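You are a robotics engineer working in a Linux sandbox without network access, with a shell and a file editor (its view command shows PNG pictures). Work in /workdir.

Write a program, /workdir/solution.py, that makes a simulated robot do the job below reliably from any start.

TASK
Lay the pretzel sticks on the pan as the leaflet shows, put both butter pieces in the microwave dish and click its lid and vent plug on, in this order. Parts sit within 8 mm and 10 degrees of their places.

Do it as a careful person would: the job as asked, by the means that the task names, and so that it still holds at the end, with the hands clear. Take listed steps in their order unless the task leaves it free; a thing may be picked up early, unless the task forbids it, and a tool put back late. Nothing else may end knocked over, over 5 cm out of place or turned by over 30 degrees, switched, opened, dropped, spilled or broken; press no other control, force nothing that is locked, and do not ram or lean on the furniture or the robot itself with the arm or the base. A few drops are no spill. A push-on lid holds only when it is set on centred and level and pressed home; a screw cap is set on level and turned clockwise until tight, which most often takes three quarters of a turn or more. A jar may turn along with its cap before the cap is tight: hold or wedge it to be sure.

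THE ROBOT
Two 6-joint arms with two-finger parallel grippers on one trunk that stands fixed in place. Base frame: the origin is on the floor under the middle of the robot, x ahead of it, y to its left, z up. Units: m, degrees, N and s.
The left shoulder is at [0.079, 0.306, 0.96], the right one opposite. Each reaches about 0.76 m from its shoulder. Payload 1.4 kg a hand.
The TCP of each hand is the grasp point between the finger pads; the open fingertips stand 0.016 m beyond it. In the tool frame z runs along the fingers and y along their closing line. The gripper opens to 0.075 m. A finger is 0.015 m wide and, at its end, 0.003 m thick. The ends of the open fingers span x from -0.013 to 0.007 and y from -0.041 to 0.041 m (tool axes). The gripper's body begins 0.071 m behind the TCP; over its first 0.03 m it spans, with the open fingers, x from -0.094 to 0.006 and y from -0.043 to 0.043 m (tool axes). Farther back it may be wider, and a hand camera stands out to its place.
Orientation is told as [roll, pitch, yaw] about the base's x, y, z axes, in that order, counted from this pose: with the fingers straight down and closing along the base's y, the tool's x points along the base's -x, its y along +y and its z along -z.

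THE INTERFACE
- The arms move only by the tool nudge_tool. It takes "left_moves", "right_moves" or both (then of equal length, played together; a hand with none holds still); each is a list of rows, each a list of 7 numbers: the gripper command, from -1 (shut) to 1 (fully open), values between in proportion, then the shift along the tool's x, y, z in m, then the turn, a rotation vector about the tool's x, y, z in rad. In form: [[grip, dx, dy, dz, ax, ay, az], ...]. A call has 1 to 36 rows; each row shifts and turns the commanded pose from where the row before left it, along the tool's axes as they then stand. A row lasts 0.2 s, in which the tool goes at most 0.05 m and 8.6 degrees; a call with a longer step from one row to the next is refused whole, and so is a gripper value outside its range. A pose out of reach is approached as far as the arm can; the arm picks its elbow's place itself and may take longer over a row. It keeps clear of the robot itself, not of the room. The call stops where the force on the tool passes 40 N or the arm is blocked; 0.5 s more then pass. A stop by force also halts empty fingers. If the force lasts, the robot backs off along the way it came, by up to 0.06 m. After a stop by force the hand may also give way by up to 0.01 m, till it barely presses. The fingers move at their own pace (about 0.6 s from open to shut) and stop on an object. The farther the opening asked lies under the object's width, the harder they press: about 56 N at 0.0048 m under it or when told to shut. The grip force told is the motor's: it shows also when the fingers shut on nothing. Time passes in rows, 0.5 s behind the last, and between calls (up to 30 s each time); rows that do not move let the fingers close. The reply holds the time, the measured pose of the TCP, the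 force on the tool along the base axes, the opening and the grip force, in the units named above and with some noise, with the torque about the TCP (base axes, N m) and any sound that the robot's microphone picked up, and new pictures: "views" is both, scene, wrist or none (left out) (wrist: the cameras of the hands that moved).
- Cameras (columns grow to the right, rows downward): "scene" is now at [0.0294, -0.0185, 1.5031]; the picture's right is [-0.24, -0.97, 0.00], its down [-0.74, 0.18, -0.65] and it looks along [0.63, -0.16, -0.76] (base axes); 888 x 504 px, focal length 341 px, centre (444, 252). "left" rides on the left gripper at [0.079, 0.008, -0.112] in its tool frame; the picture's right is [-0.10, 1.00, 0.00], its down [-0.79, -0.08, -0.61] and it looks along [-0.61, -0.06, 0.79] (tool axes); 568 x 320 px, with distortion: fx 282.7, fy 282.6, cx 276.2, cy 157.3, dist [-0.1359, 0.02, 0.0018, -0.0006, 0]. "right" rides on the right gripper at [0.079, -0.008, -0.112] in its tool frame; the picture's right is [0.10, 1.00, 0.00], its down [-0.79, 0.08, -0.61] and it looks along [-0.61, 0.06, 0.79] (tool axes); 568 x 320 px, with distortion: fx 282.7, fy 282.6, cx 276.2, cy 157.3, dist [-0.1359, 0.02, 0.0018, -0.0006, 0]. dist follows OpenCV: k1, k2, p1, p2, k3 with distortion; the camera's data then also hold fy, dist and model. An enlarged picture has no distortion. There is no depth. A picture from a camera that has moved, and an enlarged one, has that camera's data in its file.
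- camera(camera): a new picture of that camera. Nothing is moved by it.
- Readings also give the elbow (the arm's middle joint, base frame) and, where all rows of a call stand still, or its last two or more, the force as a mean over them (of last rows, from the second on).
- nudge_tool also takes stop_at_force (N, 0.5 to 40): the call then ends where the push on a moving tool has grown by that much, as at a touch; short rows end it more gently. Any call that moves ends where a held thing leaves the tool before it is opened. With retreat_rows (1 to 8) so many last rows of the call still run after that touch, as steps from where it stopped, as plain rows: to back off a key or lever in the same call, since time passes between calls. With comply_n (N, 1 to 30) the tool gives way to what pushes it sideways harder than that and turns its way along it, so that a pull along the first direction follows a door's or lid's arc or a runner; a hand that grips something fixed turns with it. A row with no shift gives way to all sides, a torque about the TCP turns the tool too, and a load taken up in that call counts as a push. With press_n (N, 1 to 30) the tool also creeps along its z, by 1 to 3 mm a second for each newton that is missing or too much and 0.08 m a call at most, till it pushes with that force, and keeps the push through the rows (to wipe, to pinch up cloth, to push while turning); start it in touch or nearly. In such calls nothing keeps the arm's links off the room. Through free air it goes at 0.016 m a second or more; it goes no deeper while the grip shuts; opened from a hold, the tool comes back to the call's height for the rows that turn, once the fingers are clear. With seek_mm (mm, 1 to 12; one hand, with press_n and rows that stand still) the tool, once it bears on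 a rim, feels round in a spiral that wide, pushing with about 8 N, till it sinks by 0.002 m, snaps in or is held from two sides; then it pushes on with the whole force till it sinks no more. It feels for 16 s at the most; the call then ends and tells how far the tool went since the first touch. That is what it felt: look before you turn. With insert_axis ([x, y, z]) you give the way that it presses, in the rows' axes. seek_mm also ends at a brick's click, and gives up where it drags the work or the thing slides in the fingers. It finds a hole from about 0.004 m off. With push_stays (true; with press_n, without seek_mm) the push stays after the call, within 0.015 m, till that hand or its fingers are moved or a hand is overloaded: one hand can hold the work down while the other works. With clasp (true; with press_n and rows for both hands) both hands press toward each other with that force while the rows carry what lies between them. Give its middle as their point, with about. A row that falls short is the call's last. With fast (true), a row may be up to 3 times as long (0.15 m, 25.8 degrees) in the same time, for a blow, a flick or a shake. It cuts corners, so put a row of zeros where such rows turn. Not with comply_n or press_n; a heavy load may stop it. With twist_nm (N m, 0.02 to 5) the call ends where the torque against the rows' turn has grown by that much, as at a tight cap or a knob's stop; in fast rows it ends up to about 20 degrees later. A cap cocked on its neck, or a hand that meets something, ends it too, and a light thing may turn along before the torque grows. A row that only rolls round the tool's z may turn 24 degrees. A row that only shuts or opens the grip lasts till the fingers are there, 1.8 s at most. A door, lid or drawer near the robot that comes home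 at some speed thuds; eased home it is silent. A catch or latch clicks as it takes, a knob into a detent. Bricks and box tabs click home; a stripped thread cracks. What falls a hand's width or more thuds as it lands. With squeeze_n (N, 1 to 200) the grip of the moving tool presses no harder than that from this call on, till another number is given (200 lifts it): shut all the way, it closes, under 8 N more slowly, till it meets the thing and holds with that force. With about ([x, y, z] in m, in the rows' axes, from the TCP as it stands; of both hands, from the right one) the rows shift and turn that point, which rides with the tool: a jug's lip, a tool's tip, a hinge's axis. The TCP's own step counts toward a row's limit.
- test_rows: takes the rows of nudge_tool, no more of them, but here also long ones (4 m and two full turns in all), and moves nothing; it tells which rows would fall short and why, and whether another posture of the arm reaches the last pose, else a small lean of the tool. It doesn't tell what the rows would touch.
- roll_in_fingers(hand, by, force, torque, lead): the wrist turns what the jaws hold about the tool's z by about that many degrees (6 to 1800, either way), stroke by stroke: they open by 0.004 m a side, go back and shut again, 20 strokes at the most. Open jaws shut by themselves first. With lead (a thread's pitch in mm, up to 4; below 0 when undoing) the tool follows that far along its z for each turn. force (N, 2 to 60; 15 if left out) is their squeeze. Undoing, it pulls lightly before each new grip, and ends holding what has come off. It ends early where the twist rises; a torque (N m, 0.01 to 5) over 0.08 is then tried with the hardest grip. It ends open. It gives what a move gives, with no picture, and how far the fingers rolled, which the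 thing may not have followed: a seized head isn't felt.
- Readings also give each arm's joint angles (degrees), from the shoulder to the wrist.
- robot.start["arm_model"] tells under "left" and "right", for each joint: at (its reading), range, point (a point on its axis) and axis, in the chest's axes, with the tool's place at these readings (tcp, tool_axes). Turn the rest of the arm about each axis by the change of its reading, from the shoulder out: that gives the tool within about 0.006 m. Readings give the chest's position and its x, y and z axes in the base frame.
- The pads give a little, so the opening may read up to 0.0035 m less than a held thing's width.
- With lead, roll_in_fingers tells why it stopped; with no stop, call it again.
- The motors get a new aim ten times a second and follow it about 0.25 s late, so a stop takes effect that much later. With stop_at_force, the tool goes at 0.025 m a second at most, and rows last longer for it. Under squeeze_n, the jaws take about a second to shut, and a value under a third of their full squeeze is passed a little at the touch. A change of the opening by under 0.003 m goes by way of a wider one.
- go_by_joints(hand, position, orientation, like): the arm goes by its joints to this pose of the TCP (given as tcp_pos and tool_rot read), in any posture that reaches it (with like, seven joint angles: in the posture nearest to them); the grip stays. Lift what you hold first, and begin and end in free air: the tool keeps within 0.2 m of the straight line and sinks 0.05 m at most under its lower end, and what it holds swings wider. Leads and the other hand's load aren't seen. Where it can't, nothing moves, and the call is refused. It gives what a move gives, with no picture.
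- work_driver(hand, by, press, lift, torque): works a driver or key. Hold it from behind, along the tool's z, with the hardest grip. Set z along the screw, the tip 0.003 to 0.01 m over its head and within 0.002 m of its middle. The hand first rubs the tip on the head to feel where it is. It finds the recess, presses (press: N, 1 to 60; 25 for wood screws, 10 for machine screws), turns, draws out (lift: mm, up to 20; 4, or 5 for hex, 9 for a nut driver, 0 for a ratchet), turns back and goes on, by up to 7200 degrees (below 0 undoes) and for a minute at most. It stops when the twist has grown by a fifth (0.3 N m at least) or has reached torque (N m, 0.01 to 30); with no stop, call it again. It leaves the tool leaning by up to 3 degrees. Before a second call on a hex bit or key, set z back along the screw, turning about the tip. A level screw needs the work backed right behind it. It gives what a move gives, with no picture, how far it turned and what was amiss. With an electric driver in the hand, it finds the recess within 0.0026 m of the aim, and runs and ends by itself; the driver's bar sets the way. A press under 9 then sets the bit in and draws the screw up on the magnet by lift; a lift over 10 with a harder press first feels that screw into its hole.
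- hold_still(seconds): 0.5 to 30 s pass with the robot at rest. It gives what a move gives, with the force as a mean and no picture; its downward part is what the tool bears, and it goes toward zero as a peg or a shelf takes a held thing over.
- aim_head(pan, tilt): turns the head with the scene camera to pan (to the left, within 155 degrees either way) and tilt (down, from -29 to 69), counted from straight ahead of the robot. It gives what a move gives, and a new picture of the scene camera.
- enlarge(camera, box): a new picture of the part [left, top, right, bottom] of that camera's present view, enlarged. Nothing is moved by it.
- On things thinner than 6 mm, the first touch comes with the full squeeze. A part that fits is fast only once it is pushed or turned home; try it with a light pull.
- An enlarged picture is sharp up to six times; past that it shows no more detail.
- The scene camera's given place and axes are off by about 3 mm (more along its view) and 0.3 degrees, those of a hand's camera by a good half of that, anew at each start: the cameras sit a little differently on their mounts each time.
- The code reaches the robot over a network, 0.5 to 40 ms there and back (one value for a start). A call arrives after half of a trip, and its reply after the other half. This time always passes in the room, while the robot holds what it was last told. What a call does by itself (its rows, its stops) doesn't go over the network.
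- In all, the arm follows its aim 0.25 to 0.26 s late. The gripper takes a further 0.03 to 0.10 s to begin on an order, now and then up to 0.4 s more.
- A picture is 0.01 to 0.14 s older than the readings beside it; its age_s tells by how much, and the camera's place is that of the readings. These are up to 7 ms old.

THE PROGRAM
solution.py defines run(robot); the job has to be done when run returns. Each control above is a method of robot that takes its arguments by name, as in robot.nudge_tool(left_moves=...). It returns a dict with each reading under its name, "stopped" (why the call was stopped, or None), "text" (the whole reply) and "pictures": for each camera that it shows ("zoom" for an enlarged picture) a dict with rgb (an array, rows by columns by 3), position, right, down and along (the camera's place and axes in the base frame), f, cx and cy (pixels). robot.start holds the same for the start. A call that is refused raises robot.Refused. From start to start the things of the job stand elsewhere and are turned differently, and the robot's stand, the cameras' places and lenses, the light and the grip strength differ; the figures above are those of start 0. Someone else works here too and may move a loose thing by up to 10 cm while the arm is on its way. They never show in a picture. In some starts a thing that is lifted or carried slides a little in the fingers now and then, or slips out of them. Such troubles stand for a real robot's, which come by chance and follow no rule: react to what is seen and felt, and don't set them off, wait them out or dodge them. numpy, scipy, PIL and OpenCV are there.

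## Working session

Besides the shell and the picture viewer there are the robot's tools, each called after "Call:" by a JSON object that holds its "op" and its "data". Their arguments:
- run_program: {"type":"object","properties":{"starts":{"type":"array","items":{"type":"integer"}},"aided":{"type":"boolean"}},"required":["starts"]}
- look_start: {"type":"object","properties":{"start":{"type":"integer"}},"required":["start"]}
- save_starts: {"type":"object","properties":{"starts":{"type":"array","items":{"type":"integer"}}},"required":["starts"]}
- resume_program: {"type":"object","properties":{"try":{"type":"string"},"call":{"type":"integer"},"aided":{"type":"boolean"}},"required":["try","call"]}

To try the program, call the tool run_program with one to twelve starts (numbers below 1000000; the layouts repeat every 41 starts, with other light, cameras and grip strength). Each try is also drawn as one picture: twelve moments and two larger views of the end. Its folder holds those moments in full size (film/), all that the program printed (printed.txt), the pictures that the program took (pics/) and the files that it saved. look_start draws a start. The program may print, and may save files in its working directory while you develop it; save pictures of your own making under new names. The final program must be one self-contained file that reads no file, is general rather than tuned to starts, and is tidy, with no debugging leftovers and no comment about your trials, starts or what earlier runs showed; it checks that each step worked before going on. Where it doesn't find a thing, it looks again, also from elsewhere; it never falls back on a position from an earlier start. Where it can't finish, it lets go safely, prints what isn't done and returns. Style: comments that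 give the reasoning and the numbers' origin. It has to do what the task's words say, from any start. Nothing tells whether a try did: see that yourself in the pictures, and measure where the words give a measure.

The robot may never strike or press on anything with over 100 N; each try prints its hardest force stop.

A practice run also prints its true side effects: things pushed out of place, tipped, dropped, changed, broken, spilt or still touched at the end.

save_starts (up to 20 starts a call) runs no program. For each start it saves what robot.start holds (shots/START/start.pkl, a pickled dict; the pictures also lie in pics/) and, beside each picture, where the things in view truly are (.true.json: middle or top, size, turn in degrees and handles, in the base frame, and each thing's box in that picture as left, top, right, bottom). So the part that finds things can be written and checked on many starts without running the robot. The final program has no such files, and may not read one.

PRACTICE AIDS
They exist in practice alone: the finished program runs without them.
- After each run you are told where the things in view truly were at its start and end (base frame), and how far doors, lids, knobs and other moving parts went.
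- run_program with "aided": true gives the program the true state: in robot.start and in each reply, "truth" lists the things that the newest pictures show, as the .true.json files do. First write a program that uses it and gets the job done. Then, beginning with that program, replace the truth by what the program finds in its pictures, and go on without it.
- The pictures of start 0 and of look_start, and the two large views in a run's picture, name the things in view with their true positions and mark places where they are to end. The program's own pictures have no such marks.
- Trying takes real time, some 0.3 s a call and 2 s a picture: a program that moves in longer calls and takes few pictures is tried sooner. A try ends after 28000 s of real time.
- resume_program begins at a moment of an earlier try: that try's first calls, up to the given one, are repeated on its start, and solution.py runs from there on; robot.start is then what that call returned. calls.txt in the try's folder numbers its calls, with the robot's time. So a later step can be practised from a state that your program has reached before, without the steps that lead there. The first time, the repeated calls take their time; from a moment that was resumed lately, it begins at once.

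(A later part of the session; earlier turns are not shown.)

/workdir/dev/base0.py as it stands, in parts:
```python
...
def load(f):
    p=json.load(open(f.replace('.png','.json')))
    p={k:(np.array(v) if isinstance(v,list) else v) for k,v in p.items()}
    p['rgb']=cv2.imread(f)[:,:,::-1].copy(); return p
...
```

```bash
cd /workdir; cat dev/x1.py; python3 - <<'P'
import pickle,glob
for d in sorted(glob.glob('runs/020_*'))+sorted(glob.glob('runs/019_*')):
    try: R,V=pickle.load(open(d+'/rec.pkl','rb'))
    except Exception as e: print(d,'no rec'); continue
    out=[]
    for i,(n,name,k,rep) in enumerate(R):
        if name=='nudge_tool' and k.get('squeeze_n',99)<7:
            h='left' if 'left_moves' in k else 'right'
            prev=[r for r in R[:i] if h+'_finger_gap' in r[3]][-1][3]
            nxt=[r for r in R[i+1:] if r[1]=='nudge_tool'][0][3]
            out.append('%s %.1f>%.1f/%.1f>%.1f/%.1f dt%.2f'%(h[0],prev[h+'_finger_gap']*1e3,rep[h+'_finger_gap']*1e3,rep[h+'_gripper_force'],nxt[h+'_finger_gap']*1e3,nxt[h+'_gripper_force'],rep['clock']-prev['clock']))
    print(d[5:],' | '.join(out))
P
```

```text
REG = [(1, 0), (2, 0), (3, 0), (4, 0), (6, 0), (2.5, 17), (1.5, 20)]
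RNG = np.random.default_rng(1)
def raw(s, seq, **k):
    r = s.robot.nudge_tool(**{s.name + '_moves': [[2 * o * MM / FULL_GAP - 1, 0, 0, 0, 0, 0, 0] for o in seq]}, **k); s.read(r)
    if r['stopped']: s.command = s.reading
    return round(s.gap * 1e3, 1), r[s.name + '_gripper_force'], int(bool(r['stopped']))
@wrap(Arm, 'grip')
def _(old, s, opening, **k):
    if 'squeeze_n' not in k: return old(s, opening, **k)
    q, o = REG[LAST['i']]; out = []; p0 = s.pose.copy()
    for n in range(24):
        s.opening = RNG.uniform(.037, .042); s.send([s.command] * 4)
        s.follow([p0 @ frame((0, 0.002 * (-1) ** n, 0))])
        out.append([raw(s, [o] * 2, squeeze_n=q), raw(s, [o] * 8), raw(s, [o] * 8)])
    note('EXP', (q, o, out))
    old(s, 0.04); s.move(backed(s.pose, 0.04))
    raise Setback('exp')
@wrap(Job, 'do')
def _(old, s):
    for arm in s.arms: arm.move(arm.park, 0.045)
    s.head.aim(0, 58); survey(s.world, s.head); arm = s.arms[0]; s.calibrate(arm)
    for LAST['i'], p in enumerate(s.world.all(Stick)):
        try: s.take(Planner(s.world, p).direct([arm], p.place, None, p.place))
        except Exception as e: note(e)
020_start44 r 43.9>22.1/4.6>22.1/4.7 dt2.20 | l 43.9>23.8/2.3>23.8/2.3 dt2.20 | l 44.9>23.8/3.0>0.3/0.1 dt2.10 | l 44.9>23.8/2.6>23.8/2.0 dt2.10 | l 44.9>23.8/2.8>23.8/2.3 dt2.10 | r 44.9>23.8/2.6>23.8/1.8 dt2.20 | l 43.9>22.1/5.0>22.1/4.9 dt2.20 | l 44.9>21.8/6.5>21.4/5.6 dt2.20
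020_start45 r 44.0>22.0/4.4>22.0/4.6 dt2.10 | l 44.0>23.0/3.4>23.0/3.2 dt2.20 | l 45.0>23.8/2.6>23.8/2.0 dt2.30 | l 45.0>25.4/2.4>10.9/0.0 dt3.20 | l 43.9>23.5/2.4>23.5/2.7 dt2.30 | l 45.0>21.2/6.7>21.2/6.3 dt2.90 | l 45.0>23.8/2.7>23.8/2.5 dt2.20 | l 45.1>23.8/2.5>23.8/2.4 dt2.30
020_start55 l 44.2>23.7/2.4>23.7/2.5 dt2.10 | l 45.1>23.7/2.6>23.7/2.1 dt2.50 | l 45.1>21.8/6.7>21.8/7.3 dt2.50 | l 44.5>23.4/3.6>23.4/3.2 dt2.10 | r 44.2>23.4/3.1>23.4/3.4 dt2.20 | l 45.1>21.4/6.4>21.4/5.3 dt2.10 | l 45.1>20.2/5.8>20.2/5.8 dt2.30
020_start66 r 43.9>22.1/4.7>22.1/4.5 dt2.10 | l 43.9>23.8/2.3>23.8/2.4 dt2.30 | l 45.0>23.7/2.5>23.7/2.7 dt2.30 | l 45.1>21.7/6.4>21.7/5.8 dt2.10 | l 45.0>23.7/2.8>23.7/2.7 dt2.30 | l 45.0>23.7/2.7>23.7/2.5 dt2.10 | l 44.2>23.2/3.3>23.2/3.3 dt2.40
020_start69 l 44.0>22.0/5.0>22.0/5.3 dt2.10 | l 45.1>21.6/5.9>21.6/6.1 dt2.10 | l 44.2>20.2/9.1>17.6/7.1 dt3.00 | l 33.4>21.1/4.2>21.3/4.7 dt1.50 | l 45.1>23.5/2.9>23.5/2.8 dt2.70 | l 44.9>23.5/2.6>23.5/2.8 dt2.30 | l 45.1>21.6/6.3>21.6/6.5 dt2.10
020_start71 l 44.0>23.6/2.8>23.6/2.7 dt2.40 | r 44.0>22.0/4.8>22.0/4.7 dt2.10 | l 45.0>23.6/2.4>23.6/3.1 dt2.30 | r 45.0>23.9/2.4>23.9/2.5 dt2.10 | l 45.0>21.4/6.2>21.4/6.3 dt2.30 | l 45.0>23.6/2.4>23.6/2.0 dt2.10 | l 45.0>23.6/2.6>23.6/2.5 dt2.30 | r 45.0>21.7/5.0>21.7/5.8 dt2.30 | l 45.0>23.6/2.3>23.6/2.4 dt2.20 | l 45.0>21.4/5.4>21.4/6.1 dt2.30 | r 34.1>21.1/6.8>21.1/6.5 dt2.00
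020_start73 r 43.9>23.7/2.4>23.7/2.8 dt1.90 | l 43.9>22.1/4.9>22.1/4.7 dt2.10 | l 45.0>23.7/2.4>23.7/2.4 dt2.20 | l 45.0>23.7/2.3>23.7/2.2 dt2.10 | l 45.0>23.7/3.1>23.7/2.1 dt2.10 | l 45.0>23.7/2.7>23.7/2.4 dt2.30 | l 44.7>23.4/2.7>23.4/2.6 dt2.10
020_start8 r 43.9>23.8/2.1>23.8/2.7 dt2.10 | r 38.9>23.8/1.8>23.8/2.1 dt1.90 | l 43.9>21.5/6.0>21.5/6.7 dt2.80 | l 44.9>21.8/7.1>21.5/5.9 dt2.10 | r 38.9>23.8/2.4>23.8/2.4 dt2.00 | r 44.9>23.8/2.9>23.8/2.5 dt2.10 | l 45.2>21.8/5.7>21.8/6.0 dt2.30
019_start44 l 40.1>25.2/0.9>25.2/1.3 dt1.90 | l 42.2>22.8/3.9>22.8/3.9 dt2.00 | l 37.7>22.4/5.0>22.4/4.9 dt2.30 | l 42.2>23.1/3.3>23.1/3.4 dt2.00 | l 39.1>24.5/1.4>24.5/1.3 dt1.90 | l 39.4>24.8/1.3>24.8/1.6 dt1.70 | l 40.8>23.5/2.9>23.5/2.3 dt2.30 | l 39.4>23.1/3.1>23.1/3.2 dt1.70 | l 40.1>23.1/3.2>23.1/3.1 dt2.10 | l 37.1>22.8/4.5>22.8/4.2 dt2.30 | l 40.8>25.8/0.8>25.8/0.2 dt1.80 | l 39.8>23.5/2.7>23.5/2.5 dt1.80 | l 38.4>25.5/1.2>25.5/0.6 dt1.70 | l 40.5>25.8/1.2>25.8/0.8 dt1.70 | l 38.8>22.8/3.7>22.8/4.1 dt1.70 | l 39.8>24.8/1.4>24.8/1.8 dt2.00 | l 37.7>25.2/1.2>25.2/1.0 dt1.80 | l 39.1>22.8/3.4>22.8/4.1 dt1.80 | l 37.7>25.2/1.1>25.2/1.2 dt1.70 | l 38.1>24.8/1.7>24.8/1.4 dt1.90 | l 40.8>25.2/1.3>25.2/1.1 dt2.00 | l 38.1>25.2/1.5>25.2/1.7 dt1.80 | l 39.1>24.5/1.5>24.5/1.8 dt1.80 | l 42.5>23.1/3.0>23.1/3.4 dt2.00 | l 41.1>24.5/1.6>24.5/1.8 dt2.50 | l 40.5>22.4/3.7>22.4/4.7 dt1.80 | l 39.4>24.1/2.3>24.1/2.5 dt1.70 | l 38.1>22.8/3.7>22.8/3.7 dt1.70 | l 37.7>22.4/3.5>22.8/4.1 dt1.70 | l 41.8>24.1/2.1>24.1/2.0 dt2.20 | l 39.1>24.5/1.6>24.5/1.7 dt1.80 | l 37.7>24.8/1.4>24.8/0.8 dt1.70 | l 39.8>22.8/3.3>22.8/3.0 dt1.90 | l 40.8>21.8/6.0>21.8/6.4 dt2.40 | l 39.8>23.8/1.9>23.8/1.8 dt2.30 | l 41.8>24.1/2.5>24.1/2.1 dt1.90 | l 37.1>22.1/4.8>22.4/4.8 dt1.70 | l 39.4>23.8/2.4>23.8/2.4 dt1.70 | l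 38.8>22.1/4.6>22.1/4.7 dt2.40 | l 37.1>24.5/1.9>24.5/2.0 dt1.80 | l 40.5>21.1/18.9>21.1/4.9 dt2.40 | l 41.1>22.1/3.3>22.1/3.9 dt1.90 | l 40.1>22.1/3.2>22.1/3.8 dt1.90 | l 38.1>21.8/3.1>21.8/3.7 dt1.80 | l 40.8>23.5/2.1>23.5/2.0 dt2.00 | l 39.4>21.4/5.4>21.4/4.7 dt2.00 | l 39.4>23.8/1.7>23.8/1.9 dt1.90 | l 40.8>21.8/4.1>21.8/4.0 dt1.90 | l 37.7>22.1/5.1>22.1/4.7 dt1.70 | l 41.1>23.8/2.1>23.8/2.1 dt2.20 | l 40.8>21.4/5.8>21.4/5.9 dt2.00 | l 40.5>21.8/5.3>21.8/5.5 dt1.90 | l 37.7>21.8/5.0>21.8/4.9 dt1.70 | l 41.1>22.1/4.6>22.1/4.8 dt1.90 | l 38.1>23.8/2.7>23.8/1.4 dt1.90 | l 37.7>21.8/5.1>22.1/5.4 dt1.70 | l 41.1>23.8/2.4>23.8/2.1 dt2.70 | l 40.8>21.8/4.9>22.1/5.5 dt2.00 | l 41.1>23.5/2.6>23.5/2.3 dt1.80 | l 39.4>24.1/1.5>24.1/2.5 dt1.90 | l 38.1>23.1/3.5>23.1/3.1 dt1.90 | l 37.1>22.1/5.0>22.1/4.8 dt1.70 | l 40.1>23.1/3.5>23.1/3.4 dt2.10 | l 41.1>21.8/5.3>21.8/5.7 dt2.10 | l 41.8>24.1/1.2>24.1/1.9 dt2.10 | l 38.1>22.1/4.6>22.1/4.5 dt1.80 | l 38.1>23.1/3.0>23.1/3.0 dt1.80 | l 40.1>21.4/6.3>21.4/5.7 dt1.90 | l 41.5>23.8/1.8>23.8/2.2 dt1.90 | l 41.8>21.1/6.0>21.1/6.3 dt2.60 | l 38.1>21.4/5.2>21.4/5.4 dt2.00 | l 39.4>20.7/6.4>20.7/6.5 dt2.70 | l 40.8>22.8/3.8>22.8/3.8 dt2.10 | l 38.8>23.8/3.0>23.8/2.5 dt1.90 | l 39.8>22.8/3.4>22.8/4.0 dt1.90 | l 36.7>21.4/6.5>21.4/6.5 dt1.70 | l 40.5>21.4/6.4>21.4/6.3 dt2.30 | l 41.1>21.1/6.7>21.1/6.5 dt1.90 | l 41.1>20.7/7.2>20.7/6.4 dt2.10 | l 41.8>20.7/7.1>20.7/6.6 dt2.20 | l 40.5>22.4/2.8>22.4/3.2 dt2.20 | l 38.4>20.4/6.9>20.4/6.3 dt1.90 | l 40.5>20.4/7.1>20.4/7.7 dt2.50 | l 38.4>20.1/7.3>20.1/7.2 dt1.90 | l 41.1>20.1/7.1>20.1/7.2 dt2.10 | l 37.1>20.1/7.1>20.1/7.2 dt1.70 | l 41.1>20.1/7.1>20.1/7.5 dt2.10 | l 38.1>20.1/7.5>20.1/7.1 dt2.00 | l 38.8>21.8/3.5>21.8/2.6 dt1.80 | l 38.8>20.4/5.9>20.4/6.5 dt2.00 | l 40.5>22.1/2.7>22.1/2.3 dt2.10 |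 l 38.1>20.1/6.6>20.1/6.7 dt1.90 | l 39.1>21.1/3.8>21.1/4.3 dt1.90 | l 37.1>22.1/3.0>22.1/2.7 dt2.10 | l 38.1>20.1/7.2>20.1/7.5 dt1.90 | l 38.8>20.4/5.1>20.4/6.2 dt2.00 | l 37.7>22.8/14.5>19.4/6.6 dt1.70 | l 40.5>20.1/5.0>20.1/4.8 dt2.10 | l 38.8>18.7/8.1>18.7/7.8 dt2.10 | l 40.5>18.4/8.1>18.4/7.4 dt2.80 | l 40.5>19.4/5.5>19.4/5.8 dt2.40 | l 39.4>18.4/8.0>18.4/8.6 dt2.10 | l 41.5>18.4/8.2>18.4/8.4 dt2.30 | l 40.5>18.4/8.3>18.4/8.9 dt2.40 | l 41.1>17.7/8.5>17.7/8.1 dt2.40 | l 38.8>18.0/8.4>18.0/7.7 dt2.20 | l 39.8>19.0/11.1>17.3/8.9 dt2.00 | l 37.4>17.7/8.7>17.7/8.0 dt2.00 | l 41.5>19.4/3.8>17.0/6.4 dt2.30 | l 38.1>17.0/10.6>15.6/5.8 dt1.90 | l 37.7>15.0/10.6>15.3/6.2 dt2.30 | l 37.1>13.9/2.7>14.6/6.5 dt3.20 | l 38.8>15.0/6.0>15.0/5.8 dt3.00 | l 40.8>15.3/4.5>15.3/4.6 dt2.70 | l 40.1>14.3/8.8>14.3/8.3 dt2.40 | l 37.1>14.3/5.8>14.3/6.4 dt2.70 | l 39.1>12.6/2.7>13.6/7.3 dt3.20 | l 39.4>13.9/4.7>13.9/5.1 dt2.70 | l 40.1>14.6/3.4>14.6/4.2 dt2.50 | l 39.4>10.5/26.8>10.9/6.8 dt3.20 | l 39.4>23.8/2.9>23.8/1.8 dt1.70 | l 40.8>21.4/7.6>18.4/6.1 dt2.70 | l 40.5>20.1/2.5>20.1/2.8 dt2.30 | l 39.1>20.4/2.0>20.4/2.0 dt2.10 | l 39.4>20.7/2.1>20.7/1.6 dt2.50 | l 38.8>20.4/2.2>20.4/2.2 dt2.10 | l 37.4>28.9/0.0>18.4/8.1 dt3.40 | l 38.1>17.3/2.3>17.7/1.7 dt2.00 | l 38.8>17.0/2.1>17.0/2.4 dt2.50 | l 38.1>17.3/1.7>17.3/2.1 dt2.00 | l 38.4>19.7/0.0>17.3/2.2 dt2.60 | l 40.5>17.3/0.0>17.3/0.0 dt3.00 | l 41.5>17.3/0.1>17.3/0.1 dt2.30 | l 41.1>16.3/0.6>16.3/0.0 dt2.30 | l 41.1>16.3/0.1>16.3/0.2 dt2.30 | l 41.1>15.6/1.0>17.3/0.1 dt2.80 | l 39.4>17.3/0.5>17.3/0.8 dt2.10 | l 41.5>17.3/0.0>17.3/0.1 dt2.40 | l 40.5>16.7/0.1>16.7/0.3 dt2.90 | l 39.4>16.7/0.1>16.7/0.1 dt2.80 | l 37.7>16.7/0.1>16.7/0.1 dt1.90 | l 39.8>17.3/0.0>17.3/0.1 dt2.30 | l 38.1>15.6/1.3>16.7/0.1 dt2.10 | l 37.7>16.7/0.3>16.7/0.3 dt2.00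 | l 39.4>24.8/1.5>24.8/1.7 dt2.00 | l 40.8>25.2/0.9>25.2/1.0 dt2.00 | l 38.1>22.8/3.6>22.8/3.1 dt1.50 | l 40.8>20.4/7.5>23.1/0.7 dt2.50 | l 40.1>21.1/4.7>21.1/4.9 dt1.90 | l 38.1>22.4/2.4>22.4/2.2 dt1.70 | l 41.5>22.8/1.5>22.8/1.6 dt2.10 | l 38.8>20.7/4.2>20.7/5.2 dt1.90 | l 38.8>23.1/2.0>23.1/2.0 dt2.00 | l 41.1>23.5/1.0>23.5/1.3 dt2.00 | l 37.4>21.4/4.2>21.4/4.3 dt1.70 | l 40.5>21.1/3.8>21.1/4.1 dt1.90 | l 38.1>22.8/2.2>22.8/1.7 dt1.90 | l 38.8>20.7/5.1>20.7/5.1 dt1.90 | l 37.7>23.1/1.5>23.1/1.5 dt2.00 | l 41.1>22.4/1.9>22.4/2.0 dt2.60 | l 38.8>23.1/1.7>23.1/1.8 dt1.90 | l 42.2>22.8/2.1>22.8/1.7 dt2.30 | l 39.8>21.4/3.8>21.4/4.0 dt1.70 | l 40.5>21.4/3.3>21.4/3.8 dt1.90 | l 39.4>23.5/0.9>23.5/1.3 dt1.90 | l 38.8>22.8/0.9>22.8/1.7 dt1.90 | l 38.8>23.1/1.8>23.1/1.8 dt2.00 | l 41.1>23.5/1.2>23.5/1.4 dt2.20
019_start45 l 40.0>25.2/1.2>25.2/1.1 dt1.90 | l 42.2>24.5/1.4>24.5/1.4 dt2.10 | l 37.4>25.6/1.0>25.6/0.5 dt1.80 | l 41.6>25.8/1.0>25.8/1.2 dt1.90 | l 38.8>23.3/3.2>23.3/3.2 dt1.90 | l 39.4>24.6/1.8>24.5/0.9 dt1.90 | l 41.5>23.2/3.5>23.2/3.7 dt2.00 | l 39.1>22.8/3.6>22.8/3.6 dt2.30 | l 39.8>25.1/1.4>25.1/0.9 dt1.90 | l 37.1>25.1/1.2>25.1/1.5 dt1.60 | l 41.0>25.3/1.0>25.3/1.5 dt2.00 | l 39.4>24.6/1.8>24.5/1.3 dt1.90 | l 38.5>24.2/1.7>24.2/2.0 dt1.70 | l 41.2>22.6/5.0>22.6/4.6 dt2.50 | l 38.5>26.6/0.6>26.6/0.2 dt1.70 | l 39.6>25.0/1.6>25.0/1.3 dt2.10 | l 38.0>26.2/0.7>26.2/0.8 dt1.50 | l 39.1>24.2/1.9>24.2/1.6 dt1.80 | l 38.3>23.0/3.1>23.2/3.3 dt1.70 | l 38.0>21.5/6.0>16.7/3.7 dt2.20 | l 40.9>18.2/1.9>18.2/2.3 dt3.80 | l 38.3>17.8/3.0>17.8/3.0 dt2.10 | l 39.7>19.0/1.6>19.0/0.8 dt2.30 | l 41.9>18.2/3.1>18.2/2.3 dt2.30 | l 41.8>24.2/1.8>24.2/1.8 dt2.10 | l 40.3>22.6/5.0>22.6/4.4 dt1.90 | l 39.4>24.7/1.8>24.7/2.3 dt1.80 | l 38.8>24.2/1.5>24.2/1.4 dt1.90 | l 38.2>23.8/2.5>23.8/2.8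 dt1.90 | l 41.8>24.2/2.6>24.2/1.9 dt1.90 | l 39.4>24.6/2.1>24.6/1.7 dt1.70 | l 37.4>22.6/4.4>22.6/4.5 dt1.60 | l 40.6>24.8/1.5>24.8/1.6 dt2.00 | l 40.8>22.7/4.4>22.7/3.8 dt1.90 | l 39.7>24.2/1.4>24.2/2.1 dt2.30 | l 41.2>22.3/4.5>22.3/4.9 dt1.90 | l 37.3>22.4/4.2>22.4/4.6 dt1.60 | l 39.4>24.0/1.8>24.0/1.4 dt1.80 | l 39.0>22.3/5.9>22.2/5.1 dt2.00 | l 37.2>24.5/1.7>24.5/1.9 dt1.70 | l 40.6>22.6/4.2>22.6/4.4 dt1.90 | l 41.5>24.2/1.7>24.2/2.1 dt2.10 | l 40.2>24.6/2.0>24.6/1.8 dt2.20 | l 38.6>24.0/2.4>24.0/2.0 dt2.00 | l 41.0>22.2/5.4>22.2/5.0 dt1.90 | l 39.2>24.4/1.9>24.4/2.3 dt1.90 | l 39.4>24.0/2.4>24.0/2.1 dt1.80 | l 41.0>22.8/4.0>22.8/3.9 dt1.80 | l 37.8>23.6/3.4>23.6/2.3 dt1.50 | l 41.6>23.5/3.0>23.5/3.4 dt2.00 | l 40.6>21.8/5.8>21.8/6.1 dt2.00 | l 40.9>23.9/2.3>24.0/2.7 dt1.90 | l 38.0>22.1/5.1>22.2/5.2 dt1.70 | l 41.2>23.2/3.3>23.2/3.2 dt2.00 | l 38.2>23.8/2.6>23.8/1.9 dt1.90 | l 37.8>22.0/4.9>22.0/5.4 dt1.70 | l 41.0>22.2/5.0>22.2/5.3 dt2.00 | l 41.2>24.1/2.9>24.1/1.9 dt2.20 | l 41.0>23.9/2.9>23.9/1.5 dt2.20 | l 38.9>21.8/5.8>21.8/6.2 dt2.50 | l 38.8>23.6/3.2>23.6/2.3 dt1.90 | l 36.6>23.8/2.1>23.8/2.1 dt1.80 | l 39.7>22.0/5.8>22.0/5.1 dt1.80 | l 41.0>23.0/2.9>23.0/3.3 dt1.90 | l 41.0>23.8/2.4>23.8/2.7 dt2.20 | l 38.8>21.2/7.7>20.8/5.6 dt2.50 | l 37.8>20.4/7.4>20.4/7.2 dt1.90 | l 40.4>22.8/1.5>22.8/1.7 dt1.90 | l 40.8>21.4/5.0>21.4/4.8 dt2.40 | l 42.2>22.1/3.3>22.0/3.2 dt2.30 | l 38.0>21.2/3.9>21.2/4.3 dt2.50 | l 39.2>20.6/5.9>20.6/6.0 dt1.90 | l 40.7>22.8/3.9>22.8/3.8 dt2.00 | l 38.8>22.9/3.8>22.9/3.8 dt1.90 | l 39.8>23.6/3.0>23.6/2.6 dt2.30 | l 36.6>21.4/6.5>21.4/6.7 dt1.80 | l 40.3>23.2/2.6>23.2/2.7 dt1.80 | l 42.1>20.6/5.7>20.6/6.1 dt2.20 | l 40.7>20.9/5.8>20.9/5.8 dt2.10 | l 40.9>20.5/6.5>20.4/6.4 dt1.90 | l 40.4>20.2/6.4>20.2/6.6 dt1.90 | l 38.2>19.7/6.6>19.8/7.0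 dt2.30 | l 40.8>19.4/6.3>19.6/6.9 dt2.20 | l 37.6>20.0/6.5>20.0/6.2 dt1.70 | l 41.0>19.6/7.4>19.7/6.6 dt2.10 | l 37.7>19.9/5.2>20.0/5.6 dt1.90 | l 41.0>21.0/3.4>21.1/3.7 dt2.20 | l 38.2>21.1/3.5>21.1/2.9 dt2.10 | l 39.1>21.1/3.6>21.2/3.4 dt1.90 | l 38.2>19.7/6.4>19.7/6.5 dt1.90 | l 40.7>19.6/7.3>19.6/7.5 dt2.20 | l 37.4>19.3/6.7>19.4/7.0 dt1.90 | l 39.4>21.4/2.9>21.4/3.0 dt2.10 | l 37.3>19.3/7.4>19.3/7.7 dt1.90 | l 38.3>19.7/5.9>19.7/6.4 dt2.00 | l 38.8>20.8/4.0>20.8/3.6 dt1.90 | l 37.8>21.7/6.1>21.7/6.1 dt1.90 | l 39.7>22.8/3.8>22.8/3.6 dt2.10 | l 38.8>22.1/5.4>22.1/5.1 dt2.10 | l 41.0>20.6/8.4>20.5/7.4 dt2.20 | l 40.6>20.0/8.1>19.9/8.4 dt2.20 | l 38.9>19.4/8.5>19.4/8.2 dt2.70 | l 41.5>19.4/8.2>19.4/8.2 dt2.30 | l 40.4>20.3/5.2>20.3/5.4 dt2.10 | l 41.3>20.3/5.7>20.3/5.4 dt2.60 | l 38.3>20.0/6.2>20.0/6.2 dt2.10 | l 40.0>20.2/5.3>20.2/5.7 dt2.10 | l 38.2>19.2/8.7>19.2/8.2 dt1.90 | l 42.2>19.0/9.4>19.0/9.1 dt2.40 | l 37.9>20.9/4.0>20.9/4.0 dt1.70 | l 37.9>18.2/6.0>18.2/6.4 dt2.60 | l 37.3>17.8/8.4>17.8/8.7 dt2.10 | l 38.8>17.8/8.1>17.8/7.7 dt2.20 | l 40.8>17.6/8.3>17.8/8.4 dt2.30 | l 40.7>17.6/9.5>17.6/9.0 dt2.30 | l 37.6>17.8/7.8>17.8/8.4 dt2.00 | l 38.8>17.8/7.7>17.8/8.0 dt2.20 | l 38.8>17.8/8.0>17.8/8.4 dt2.10 | l 40.8>17.6/9.5>17.8/8.7 dt2.40 | l 39.7>19.0/3.8>19.0/4.8 dt2.20 | l 39.0>23.8/2.9>23.8/2.3 dt1.80 | l 40.7>22.6/4.7>22.6/3.8 dt2.10 | l 40.6>23.4/3.3>23.4/3.1 dt2.10 | l 38.4>22.3/4.4>22.4/4.9 dt1.70 | l 39.4>23.9/2.0>23.9/2.7 dt2.00 | l 38.9>24.2/1.9>24.2/1.8 dt1.70 | l 37.2>22.2/5.4>22.2/4.5 dt1.70 | l 38.2>22.1/4.9>22.2/5.1 dt1.80 | l 38.2>22.2/4.4>22.3/4.0 dt1.80 | l 38.3>23.8/2.5>23.8/2.1 dt1.90 | l 38.8>24.2/1.9>24.2/2.0 dt1.90 | l 40.2>22.1/4.6>22.2/4.9 dt1.80 | l 42.2>23.8/2.7>23.8/2.5 dt1.90 | l 40.8>23.8/1.8>23.8/2.3 dt1.90 | l 40.7>21.8/6.2>21.8/6.4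 dt2.40 | l 40.8>22.0/5.4>22.0/5.6 dt2.00 | l 40.0>24.4/2.1>24.4/1.6 dt1.90 | l 41.4>22.0/5.7>22.0/5.4 dt2.10 | l 40.0>20.6/3.0>21.1/5.5 dt2.50 | l 39.1>21.2/4.7>21.4/5.2 dt2.00 | l 37.3>22.8/2.1>22.8/2.6 dt1.90 | l 39.8>21.1/6.2>21.1/5.5 dt2.70 | l 38.2>23.3/1.7>23.3/1.3 dt1.90 | l 37.3>22.8/1.6>22.8/2.4 dt1.50 | l 38.9>22.8/3.8>22.8/4.0 dt1.70 | l 40.8>25.0/1.5>25.0/1.1 dt2.00 | l 38.0>25.3/1.5>25.3/1.2 dt1.80 | l 41.3>22.3/4.3>22.4/4.1 dt2.30 | l 39.4>24.6/1.2>24.6/1.7 dt1.90 | l 37.6>22.6/4.2>22.6/4.0 dt1.80 | l 41.5>24.1/2.4>24.1/2.1 dt2.20 | l 39.1>22.9/3.9>22.9/3.3 dt1.70 | l 38.9>24.2/1.9>24.2/1.5 dt1.70 | l 41.3>23.2/3.1>23.2/3.6 dt1.80 | l 38.2>24.8/1.3>24.8/1.1 dt1.80 | l 40.8>25.1/1.5>25.1/1.4 dt2.00 | l 38.2>25.3/1.1>25.3/1.4 dt1.80 | l 39.4>23.0/3.6>23.0/3.5 dt1.70 | l 38.0>22.7/3.3>22.8/3.8 dt1.70 | l 40.8>22.7/4.5>22.7/4.3 dt1.80 | l 38.8>22.6/4.4>22.6/4.4 dt1.90 | l 41.6>22.6/3.7>22.6/4.4 dt2.00 | l 40.6>25.0/1.4>25.0/1.4 dt1.90 | l 40.0>24.4/1.8>24.4/1.1 dt1.90 | l 39.4>23.2/3.2>23.2/3.5 dt1.80 | l 38.2>25.3/1.4>25.3/1.1 dt1.70 | l 39.4>23.0/3.2>23.2/3.7 dt1.70 | l 42.1>24.5/2.1>24.5/1.7 dt2.20
019_start71 l 40.0>24.2/2.1>24.2/1.9 dt1.90 | l 41.5>25.4/0.8>25.4/0.7 dt1.90 | l 37.5>24.8/1.7>24.8/1.7 dt1.90 | l 41.8>22.6/3.1>22.6/4.1 dt1.90 | l 38.7>22.3/3.8>22.6/3.7 dt1.80 | l 39.4>22.3/4.8>22.3/4.7 dt2.20 | l 41.5>25.7/1.0>25.7/1.4 dt1.90 | l 39.7>23.2/2.7>23.2/3.5 dt1.70 | l 40.3>24.5/1.6>24.5/1.6 dt1.90 | l 37.5>24.8/1.2>24.8/0.9 dt1.70 | l 40.6>24.5/1.6>24.5/2.3 dt1.90 | l 39.4>24.5/1.2>24.5/1.8 dt1.70 | l 38.7>23.2/2.9>23.2/3.1 dt2.00 | l 41.2>22.9/3.3>22.9/3.4 dt1.90 | l 38.7>22.6/4.7>22.6/4.3 dt1.80 | l 39.7>23.2/2.6>23.2/2.6 dt1.70 | l 37.2>25.4/1.4>25.4/1.3 dt1.60 | l 39.4>25.7/0.5>25.7/0.3 dt1.90 | l 37.8>24.8/1.5>24.8/1.0 dt1.70 | l 37.8>22.6/3.1>22.6/3.3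 dt1.70 | l 40.6>22.6/4.0>22.6/4.0 dt2.50 | l 38.7>22.3/7.9>14.9/1.0 dt2.40 | l 39.1>21.1/1.0>21.1/0.7 dt2.00 | l 42.2>14.6/7.0>13.9/5.5 dt3.20 | l 40.9>22.9/3.5>22.6/4.2 dt2.10 | l 40.6>22.0/5.8>22.0/6.2 dt1.90 | l 40.0>24.2/2.1>24.2/1.4 dt1.90 | l 38.4>22.3/4.5>22.3/4.8 dt1.80 | l 37.2>24.2/2.2>24.2/2.6 dt1.90 | l 42.2>24.5/1.6>24.5/1.8 dt2.10 | l 39.4>23.9/2.8>23.9/2.4 dt1.90 | l 38.1>22.0/5.8>22.0/4.8 dt1.70 | l 40.0>24.5/2.0>24.5/2.2 dt1.90 | l 40.3>24.8/1.9>24.8/1.4 dt2.00 | l 39.7>24.2/1.7>24.2/2.5 dt1.90 | l 41.2>22.3/4.5>22.3/5.3 dt1.90 | l 37.2>24.5/1.8>24.5/1.5 dt1.70 | l 39.4>24.2/1.8>23.9/1.4 dt1.90 | l 39.1>24.5/1.7>24.5/1.6 dt1.80 | l 37.5>22.3/5.2>22.3/5.5 dt1.70 | l 40.3>24.5/2.1>24.5/1.9 dt1.90 | l 41.5>22.6/4.4>22.6/4.7 dt1.90 | l 39.4>24.2/2.2>24.2/2.2 dt1.90 | l 38.1>22.0/4.6>22.0/4.9 dt1.80 | l 41.2>22.3/5.2>22.3/5.4 dt1.90 | l 39.1>24.5/1.5>24.5/2.0 dt2.00 | l 39.4>23.9/2.1>23.9/2.4 dt1.70 | l 40.9>22.0/5.5>22.0/4.9 dt1.90 | l 38.1>22.0/4.4>22.0/4.6 dt1.70 | l 41.2>23.6/2.6>23.6/2.6 dt2.20 | l 40.6>21.1/6.9>21.1/6.4 dt2.80 | l 40.9>22.9/2.9>22.9/2.9 dt1.90 | l 37.8>22.6/3.0>22.6/3.5 dt1.90 | l 40.6>22.6/3.7>22.6/3.4 dt1.90 | l 37.5>22.6/3.0>22.6/3.1 dt2.10 | l 37.5>23.2/2.5>23.2/2.3 dt1.50 | l 41.2>22.9/2.8>22.9/2.9 dt2.10 | l 40.9>22.9/3.1>22.9/3.4 dt2.10 | l 41.8>23.2/2.0>23.2/2.2 dt1.90 | l 39.4>21.1/6.4>21.1/6.7 dt1.90 | l 38.1>21.4/5.7>21.4/6.1 dt1.70 | l 37.5>21.4/4.9>21.7/5.4 dt1.70 | l 40.6>21.7/4.7>21.7/4.9 dt1.90 | l 40.6>21.7/4.6>21.7/5.0 dt1.90 | l 41.8>22.6/3.7>22.6/3.4 dt2.10 | l 38.7>20.8/6.0>21.1/6.5 dt1.90 | l 38.1>21.4/5.5>21.4/5.5 dt1.80 | l 40.3>23.2/2.5>23.2/2.7 dt2.30 | l 41.2>22.0/4.9>22.0/4.3 dt1.90 | l 41.8>23.6/2.1>23.6/1.7 dt2.10 | l 37.5>21.7/5.5>21.7/4.9 dt1.70 | l 39.7>21.7/4.9>21.7/5.2 dt1.90 | l 41.8>21.1/8.1>21.1/7.6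 dt2.70 | l 39.1>22.3/4.5>22.3/4.4 dt1.80 | l 40.3>21.1/7.1>21.1/7.2 dt2.10 | l 37.2>21.4/5.7>21.7/5.9 dt1.70 | l 40.6>21.4/6.2>21.4/5.9 dt1.90 | l 41.5>23.2/2.6>23.2/2.9 dt2.10 | l 41.2>23.2/2.9>23.2/2.8 dt2.10 | l 41.2>21.1/7.4>21.1/7.2 dt2.20 | l 40.0>22.9/3.5>22.9/2.9 dt1.90 | l 37.8>22.3/4.5>22.3/4.0 dt1.90 | l 41.2>23.2/2.9>23.2/2.8 dt2.10 | l 38.1>22.9/3.2>22.9/3.1 dt2.20 | l 40.9>22.9/2.9>22.9/3.5 dt1.90 | l 37.8>23.2/2.1>23.2/2.7 dt1.50 | l 41.5>23.2/3.2>23.2/2.5 dt2.60 | l 38.1>22.6/3.8>22.6/3.9 dt1.70 | l 38.4>23.2/2.8>23.2/2.2 dt1.90 | l 38.4>22.9/3.3>22.9/3.6 dt1.90 | l 40.0>21.4/6.5>21.4/6.0 dt2.00 | l 37.5>23.2/3.0>23.2/3.2 dt1.90 | l 39.1>22.9/2.8>22.9/3.2 dt2.50 | l 36.9>22.3/5.0>22.3/4.8 dt1.90 | l 38.1>22.9/3.1>22.9/3.3 dt1.90 | l 39.1>22.3/4.6>22.3/4.0 dt1.80 | l 37.8>21.4/14.2>20.1/6.9 dt1.70 | l 40.0>19.2/7.4>19.2/8.3 dt2.10 | l 39.4>18.6/8.2>18.6/8.8 dt2.10 | l 40.6>20.1/13.2>18.0/8.9 dt2.00 | l 40.0>17.4/18.0>17.4/6.4 dt2.80 | l 39.4>16.7/9.0>16.7/9.3 dt2.10 | l 41.5>18.0/4.8>18.0/4.7 dt2.50 | l 40.0>16.7/9.1>16.7/9.6 dt2.50 | l 40.6>18.0/3.5>18.0/4.6 dt2.10 | l 39.1>16.7/8.7>16.7/8.3 dt2.30 | l 39.7>16.4/10.5>16.4/9.9 dt2.30 | l 38.4>18.0/4.6>18.0/4.8 dt2.10 | l 41.8>18.0/4.2>18.0/4.1 dt2.30 | l 38.1>16.7/8.2>16.7/7.9 dt2.10 | l 37.8>16.7/8.3>16.7/8.5 dt2.10 | l 37.8>16.7/8.2>16.7/9.1 dt2.10 | l 38.7>16.4/10.2>16.4/10.3 dt2.10 | l 40.6>18.0/5.4>18.0/5.0 dt2.10 | l 40.9>17.0/8.8>17.0/8.7 dt2.30 | l 37.8>17.0/8.3>17.0/8.8 dt2.10 | l 38.7>18.3/3.3>18.3/4.5 dt2.10 | l 39.1>17.0/15.1>17.0/6.7 dt2.10 | l 40.0>16.4/9.2>16.4/9.4 dt2.30 | l 39.4>16.4/12.0>16.1/7.3 dt2.40 | l 40.0>21.1/7.1>20.1/5.5 dt2.40 | l 41.2>20.1/5.3>20.1/5.3 dt2.10 | l 40.3>22.6/1.5>22.6/1.9 dt2.10 | l 38.4>20.5/5.0>20.5/5.1 dt2.20 | l 39.4>20.5/4.5>20.5/5.0 dt1.90 | l 38.4>19.5/20.8>23.6/0.0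 dt2.40 | l 37.5>16.7/2.1>16.7/2.1 dt2.30 | l 37.8>17.0/1.9>17.0/1.4 dt2.30 | l 38.1>17.4/1.6>17.4/1.1 dt1.90 | l 38.4>16.7/2.3>16.7/2.4 dt2.30 | l 38.7>17.0/1.9>17.0/1.7 dt2.40 | l 40.0>20.5/0.0>17.0/3.1 dt2.60 | l 41.8>17.4/2.0>17.4/1.7 dt2.30 | l 41.2>16.7/0.0>16.7/0.1 dt3.00 | l 40.6>16.7/0.0>16.7/0.0 dt2.10 | l 40.6>16.7/0.0>16.7/0.1 dt2.90 | l 39.7>17.7/0.0>17.7/0.0 dt2.20 | l 41.5>16.4/0.0>16.4/0.0 dt2.30 | l 40.6>16.7/0.1>16.7/0.0 dt2.30 | l 39.7>17.0/0.2>17.0/0.1 dt2.10 | l 36.9>18.0/0.1>18.0/0.0 dt1.90 | l 40.0>18.0/0.1>18.0/0.0 dt2.20 | l 37.8>17.0/0.1>17.0/0.1 dt2.70 | l 37.8>17.0/0.2>17.0/0.0 dt1.90 | l 40.0>24.2/1.7>24.2/2.3 dt1.90 | l 41.2>24.5/1.0>24.5/1.3 dt2.30 | l 38.7>22.6/3.8>22.6/4.9 dt1.70 | l 40.6>22.6/4.5>22.6/4.3 dt1.90 | l 39.4>23.9/2.2>23.9/2.4 dt1.70 | l 38.1>24.5/2.0>24.5/2.0 dt1.90 | l 41.5>22.3/3.4>22.3/4.8 dt1.90 | l 39.4>23.9/2.1>23.9/2.4 dt1.70 | l 38.1>22.6/3.5>22.9/3.3 dt1.50 | l 40.9>25.1/1.7>25.1/1.6 dt2.00 | l 38.1>22.9/4.2>22.9/4.0 dt1.80 | l 40.9>25.1/1.0>25.1/1.2 dt1.90 | l 38.1>22.9/3.9>22.9/3.5 dt1.70 | l 38.7>22.6/3.5>22.6/4.2 dt1.70 | l 38.7>23.9/1.8>24.2/2.1 dt1.50 | l 41.2>25.4/0.4>25.4/1.3 dt1.90 | l 39.4>23.9/2.2>23.9/2.4 dt1.70 | l 41.8>25.1/1.4>25.1/1.5 dt2.10 | l 40.0>24.5/1.5>24.5/2.0 dt1.90 | l 40.3>21.4/6.3>21.4/6.1 dt2.20 | l 39.4>24.5/1.2>24.5/1.3 dt1.80 | l 38.7>21.7/4.3>21.7/4.4 dt1.90 | l 38.7>22.0/3.8>22.0/4.1 dt1.90 | l 41.8>23.2/2.1>23.2/2.3 dt2.50
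```

```bash
cd /workdir; ls runs | grep -E "^01[6-9]" | tr '\n' ' '; for d in runs/019_*; do echo $d; cut -c1-220 $d/printed.txt | head -12; done | head -50
```

```text
016_start44 016_start45 016_start55 016_start66 016_start69 016_start71 016_start73 016_start8 017_start44 017_start71 017_start73 018_start44 018_start45 018_start71 019_start44 019_start45 019_start71 runs/019_start44
runs/019_start45
runs/019_start71
```

```bash
cd /workdir; grep -h "^REG" runs/01[789]_start44/solution.py; cat dev/exp.py | head -30; grep -n -B1 -A3 "squeeze_n" runs/015_start*/solution.py 2>/dev/null | grep -v "^--" | cut -d: -f2- | cut -c1-170 | head -14; grep -h -A12 "^def raw" runs/018_start44/solution.py | cut -c1-200
```

```text
REG = [(4, [21.5] * 2), (7.9, [22] * 2), (7.9, [24.5] * 6 + [21.4] * 2), (7.9, [30] + ramp(30, 21, .5)), (200, [30] + ramp(30, 21, .5)), (2.5, [21] * 2), (7.9, [30] + ramp(30, 21, 1))]
REG = [(3, 23), (5, 23), (4, 22.5), (3, 22), (2.5, 21), (5, 22), (7, 23.6)]
REG = [(1, 0), (2, 0), (3, 0), (4, 0), (6, 0), (2.5, 17), (1.5, 20)]
import sys,glob
for q,o,out in sorted([eval(l[4:]) for f in glob.glob(f'runs/{sys.argv[1]}*/log.txt') for l in open(f) if l.startswith('EXP')],key=lambda e:e[:2]):
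    print(q,o,' '.join(''.join('abcd'[i]*x[2] for i,x in enumerate(g))+'%.0f'%g[-1][1] for g in out),'| end',[g[-1][:2] for g in out[-2:]],'max',max(x[1] for g in out for x in g),'min',min(x[0] for g in out for x in g))
 berth.at(part.place))
1865:        arm.grip(part.pinch, squeeze_n=part.squeeze)

runs/015_start44/solution.py-1867-            arm.grip(berth.opening)
runs/015_start44/solution.py-1868-            arm.move(backed(arm.pose, HOVER))
 berth.at(part.place))
1865:        arm.grip(part.pinch, squeeze_n=part.squeeze)

runs/015_start45/solution.py-1867-            arm.grip(berth.opening)
runs/015_start45/solution.py-1868-            arm.move(backed(arm.pose, HOVER))
 berth.at(part.place))
1865:        arm.grip(part.pinch, squeeze_n=part.squeeze)

runs/015_start55/solution.py-1867-            arm.grip(berth.opening)
def raw(s, seq, **k):
    r = s.robot.nudge_tool(**{s.name + '_moves': [[2 * o * MM / FULL_GAP - 1, 0, 0, 0, 0, 0, 0] for o in seq]}, **k); s.read(r)
    if r['stopped']: s.command = s.reading
    return round(s.gap * 1e3, 1), r[s.name + '_gripper_force'], int(bool(r['stopped']))
@wrap(Arm, 'grip')
def _(old, s, opening, **k):
    if 'squeeze_n' not in k: return old(s, opening, **k)
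    q, o = REG[LAST['i']]; out = []; p0 = s.pose.copy()
    for n in range(24):
        s.opening = RNG.uniform(.037, .042); s.send([s.command] * 4)
        s.follow([p0 @ frame((0, 0.002 * (-1) ** n, 0))])
        out.append([raw(s, [o] * 2, squeeze_n=q), raw(s, [o] * 8), raw(s, [o] * 8)])
    note('EXP', (q, o, out))
```

```bash
cd /workdir; grep -h "^EXP" runs/017_start*/log.txt | cut -c1-520 | grep -E "^EXP.{0,4}200" ; grep -h -A16 "^REG" runs/017_start44/solution.py | cut -c1-190
```

```text
REG = [(4, [21.5] * 2), (7.9, [22] * 2), (7.9, [24.5] * 6 + [21.4] * 2), (7.9, [30] + ramp(30, 21, .5)), (200, [30] + ramp(30, 21, .5)), (2.5, [21] * 2), (7.9, [30] + ramp(30, 21, 1))]
def raw(s, seq, **k):
    r = s.robot.nudge_tool(**{s.name + '_moves': [[2 * o * MM / FULL_GAP - 1, 0, 0, 0, 0, 0, 0] for o in seq]}, **k); s.read(r)
    if r['stopped']: s.command = s.reading
    return '%.1f/%.0f%s' % (s.gap * 1e3, r[s.name + '_gripper_force'], '!' if r['stopped'] else ''), r['clock']
@wrap(Arm, 'grip')
def _(old, s, opening, **k):
    if 'squeeze_n' not in k: return old(s, opening, **k)
    q, seq = REG[LAST['i']]; out = []
    for _ in range(9):
        _, t0 = raw(s, [40] * 25)
        a, t1 = raw(s, seq, squeeze_n=q); b, _ = raw(s, seq[-1:] * 8)
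        out.append(a + ('' if a == b else '>' + b))
    note('EXP', LAST['i'], '%.1fs' % (t1 - t0), *out)
    old(s, 0.04); s.move(backed(s.pose, 0.04))
    raise Setback('exp')
@wrap(Job, 'do')
```

```bash
cd /workdir; grep -h "^EXP" runs/017_start*/log.txt | cut -c1-200 | sort; python3 dev/exp.py 018 | cut -c1-170
```

```text
EXP 0 1.8s 24.1/2!>23.8/11! 24.1/0!>22.1/5 22.8/6!>22.4/4 23.1/3>23.1/2 24.1/0!>21.8/5 22.1/4 22.8/2>22.8/3 24.1/0!>22.1/4 22.8/2
EXP 0 2.1s 24.5/0!>22.0/5 24.2/0!>22.0/4 22.9/3 22.6/3 22.0/5 22.0/4 22.3/4 22.3/4 22.9/3
EXP 1 1.9s 22.1/0!>22.1/0 21.1/0 21.1/0 22.4/0 22.4/0 23.5/0 21.4/0 22.4/0 21.4/0
EXP 1 2.1s 24.5/0!>22.3/5 22.6/5>22.6/4 22.6/4>22.6/5 22.6/5>22.6/4 22.3/5>22.3/6 24.8/0!>22.3/5 22.6/5>22.6/4 22.6/4 22.3/5>22.3/4
EXP 1 2.3s 22.4/5>22.4/4 22.6/5>22.6/4 22.1/5>22.1/6 24.7/0!>22.6/4 22.6/3>22.6/4 22.1/5!>22.1/5 22.4/5 22.6/4 22.1/5!>22.1/5
EXP 2 2.7s 21.8/0!>21.8/0 21.1/0 22.8/0 21.8/0 20.7/0 20.7/0 21.8/0 20.7/0 20.7/1>20.7/0
EXP 2 3.4s 21.7/7 24.8/0!>21.7/3 24.2/0!>22.0/3 21.1/5>21.7/4 21.4/1 20.8/2 20.8/1 21.1/1 21.1/1
EXP 2 3.5s 24.4/0!>21.6/12 21.6/1 20.8/1 21.3/2>21.3/1 21.6/0>21.6/1 20.8/1 21.1/2>20.8/2 23.4/0>21.6/1 22.6/0
EXP 3 11.3s 19.7/4>20.4/2 21.4/2 20.7/1>20.7/2 21.1/1!>21.1/2 21.1/1 20.7/1 18.7/5>21.4/1 20.7/2>20.7/1 21.1/0
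EXP 3 5.1s 21.8/3>19.8/4! 21.3/0 21.8/0 20.3/0 21.6/0 21.6/0 21.3/0 21.3/0 21.3/0
EXP 3 6.3s 22.0/4 21.7/4 21.7/4 22.6/0>21.4/1 21.1/0 21.7/0 21.4/0 24.2/0>21.1/0 20.1/0
EXP 4 11.1s 21.7/6 19.5/4>20.8/1 21.1/1!>21.1/1 21.1/2>21.1/1 21.4/1 20.8/1 21.1/1 23.6/0>20.8/2 21.1/2
EXP 4 5.0s 21.3/1>21.3/2 20.8/2 20.8/0 20.8/0 21.6/0>21.3/0 21.3/0 21.6/0 21.1/0 20.8/0
EXP 4 5.5s 21.8/4>21.8/3 21.8/0!>21.8/0 21.8/0 21.4/0 21.1/0 21.4/0 21.4/0 20.7/0 21.4/0
EXP 5 1.9s 22.0/5 22.3/5>22.3/6 22.3/5 22.3/5 23.2/4>23.2/3 22.3/5 22.3/5 22.3/5>22.3/6 23.2/4
EXP 5 1.9s 24.1/2 24.5/1>24.5/2 24.1/2 22.1/11>21.4/7 23.1/4 21.8/11>23.1/11! 21.4/6>21.8/6 21.8/5 21.8/5
EXP 5 1.9s 24.7/2>24.7/1 24.2/3>24.2/2 21.3/8>23.7/14! 24.2/2>23.9/2 21.6/6 24.2/2>24.2/1 21.6/6 24.2/2 21.6/6
EXP 6 3.1s 23.8/6!>21.8/4 21.8/4 20.7/9>21.8/4 24.5/2>19.4/7 21.8/2>21.8/3 19.0/8>21.4/3 21.1/3 21.8/2 21.4/2
EXP 6 3.3s 22.9/4 21.1/0!>21.1/0 22.4/0>20.8/0 20.0/0>20.8/0 22.1/0>20.8/0 22.4/0 20.3/0 21.1/0 20.0/0>21.1/0
EXP 6 3.8s 22.6/4 21.7/0!>21.7/0 20.8/0 19.8/0>20.8/0 22.9/0>21.4/0 20.5/0 24.2/0>21.1/0 19.5/1>21.4/0 21.4/0
2.5 21 5 5 2 6 6 2 4 3 4 5 2 5 5 4 2 1 6 6 5 2 3 2 5 2 | end [(21.8, 4.7), (23.5, 2.2)] max 6.4 min 21.4
2.5 21 4 5 7 3 5 3 4 6 6 3 5 5 2 5 5 3 2 4 2 5 b5 2 b5 6 | end [(21.8, 4.6), (21.4, 5.9)] max 12.5 min 21.0
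2.5 21 2 a4 2 5 5 c0 2 a5 a4 b4 a4 2 b3 2 a3 2 2 2 a3 a3 2 2 2 a2 | end [(21.7, 2.1), (21.4, 2.3)] max 12.1 min 19.5
3 22 2 3 2 b4 a4 4 2 5 4 3 5 3 5 b4 3 a4 a4 3 a4 a5 a4 a4 4 2 | end [(22.4, 3.9), (23.8, 2.1)] max 12.3 min 21.8
3 22 3 2 4 a4 3 a0 0 0 0 0 0 1 0 0 1 0 0 0 0 0 0 0 0 0 | end [(22.6, 0.3), (21.8, 0.1)] max 11.3 min 20.3
3 22 3 a4 3 2 2 2 3 2 a3 a0 0 0 0 0 0 0 0 0 0 0 0 0 0 0 | end [(22.9, 0.0), (22.9, 0.1)] max 4.0 min 20.5
3 23 b3 2 a0 0 0 0 0 0 0 0 0 0 0 0 0 0 0 0 0 0 0 0 0 0 | end [(23.8, 0.2), (22.8, 0.2)] max 8.3 min 21.1
3 23 a3 2 3 4 2 2 a3 2 a2 a0 0 0 0 0 0 0 0 0 0 0 0 0 0 0 | end [(23.9, 0.1), (23.2, 0.0)] max 3.8 min 22.0
3 23 a3 3 0 0 0 0 0 0 0 0 0 0 0 0 0 0 0 0 0 0 0 0 0 0 | end [(23.6, 0.1), (22.6, 0.2)] max 2.7 min 22.3
4 22.5 3 3 3 a0 0 0 0 0 0 0 0 0 0 0 0 0 0 0 0 0 0 0 0 0 | end [(22.1, 0.2), (22.4, 0.1)] max 3.4 min 21.4
4 22.5 4 3 4 a0 0 0 0 0 0 0 0 0 0 1 0 0 0 0 0 0 0 0 0 0 | end [(23.0, 0.0), (22.1, 0.0)] max 4.0 min 21.0
4 22.5 a3 3 3 3 2 4 4 3 3 3 a3 0 0 0 0 0 0 0 0 0 0 0 0 0 | end [(22.0, 0.0), (22.0, 0.1)] max 7.4 min 20.8
5 22 5 3 a4 4 a0 0 0 1 0 1 0 0 0 0 0 0 0 0 1 0 0 0 0 0 | end [(21.8, 0.2), (22.8, 0.1)] max 5.3 min 20.7
5 22 4 4 ab4 a3 a4 a4 4 a4 a3 ac4 a13 a3 a3 a3 a3 3 a2 a3 b8 a3 a3 a3 a3 b8 | end [(22.1, 2.9), (20.2, 8.2)] max 12.7 min 20.2
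5 22 a5 a3 a3 a4 a3 a4 b2 a3 a3 3 3 3 3 a8 a3 a3 3 a3 3 a3 4 a2 2 3 | end [(22.3, 2.2), (22.3, 2.7)] max 13.7 min 20.1
5 23 3 b7 3 2 a3 3 a2 a3 a2 a2 a3 a3 3 3 b4 a2 3 2 3 2 a3 b3 2 a2 | end [(23.1, 2.5), (23.5, 2.2)] max 10.2 min 21.1
5 23 a3 a3 2 3 a3 3 a2 3 a4 a3 a3 a3 b3 a3 2 b4 a4 a3 a3 3 a3 a3 a3 a3 | end [(23.5, 2.7), (23.2, 3.3)] max 9.4 min 21.2
5 23 3 3 a3 a4 a2 a3 a2 a2 a4 3 a2 a2 a3 a2 a2 a3 a2 a3 1 0 0 0 1 1 | end [(23.2, 0.6), (22.3, 0.7)] max 4.3 min 21.1
7 23.6 a0 0 0 0 0 0 0 0 0 0 0 0 0 0 0 1 0 0 0 0 0 0 0 0 | end [(23.8, 0.2), (23.8, 0.1)] max 0.8 min 22.4
7 23.6 a2 2 2 2 2 a2 b2 1 a3 a3 a2 2 2 2 2 2 2 2 a2 2 2 a3 a2 3 | end [(23.8, 1.7), (23.8, 2.6)] max 10.4 min 22.3
7 23.6 3 3 2 a3 2 2 2 a2 2 2 b2 2 3 2 3 2 2 2 3 a2 3 2 a3 2 | end [(23.9, 2.6), (23.9, 2.5)] max 8.5 min 22.3
```

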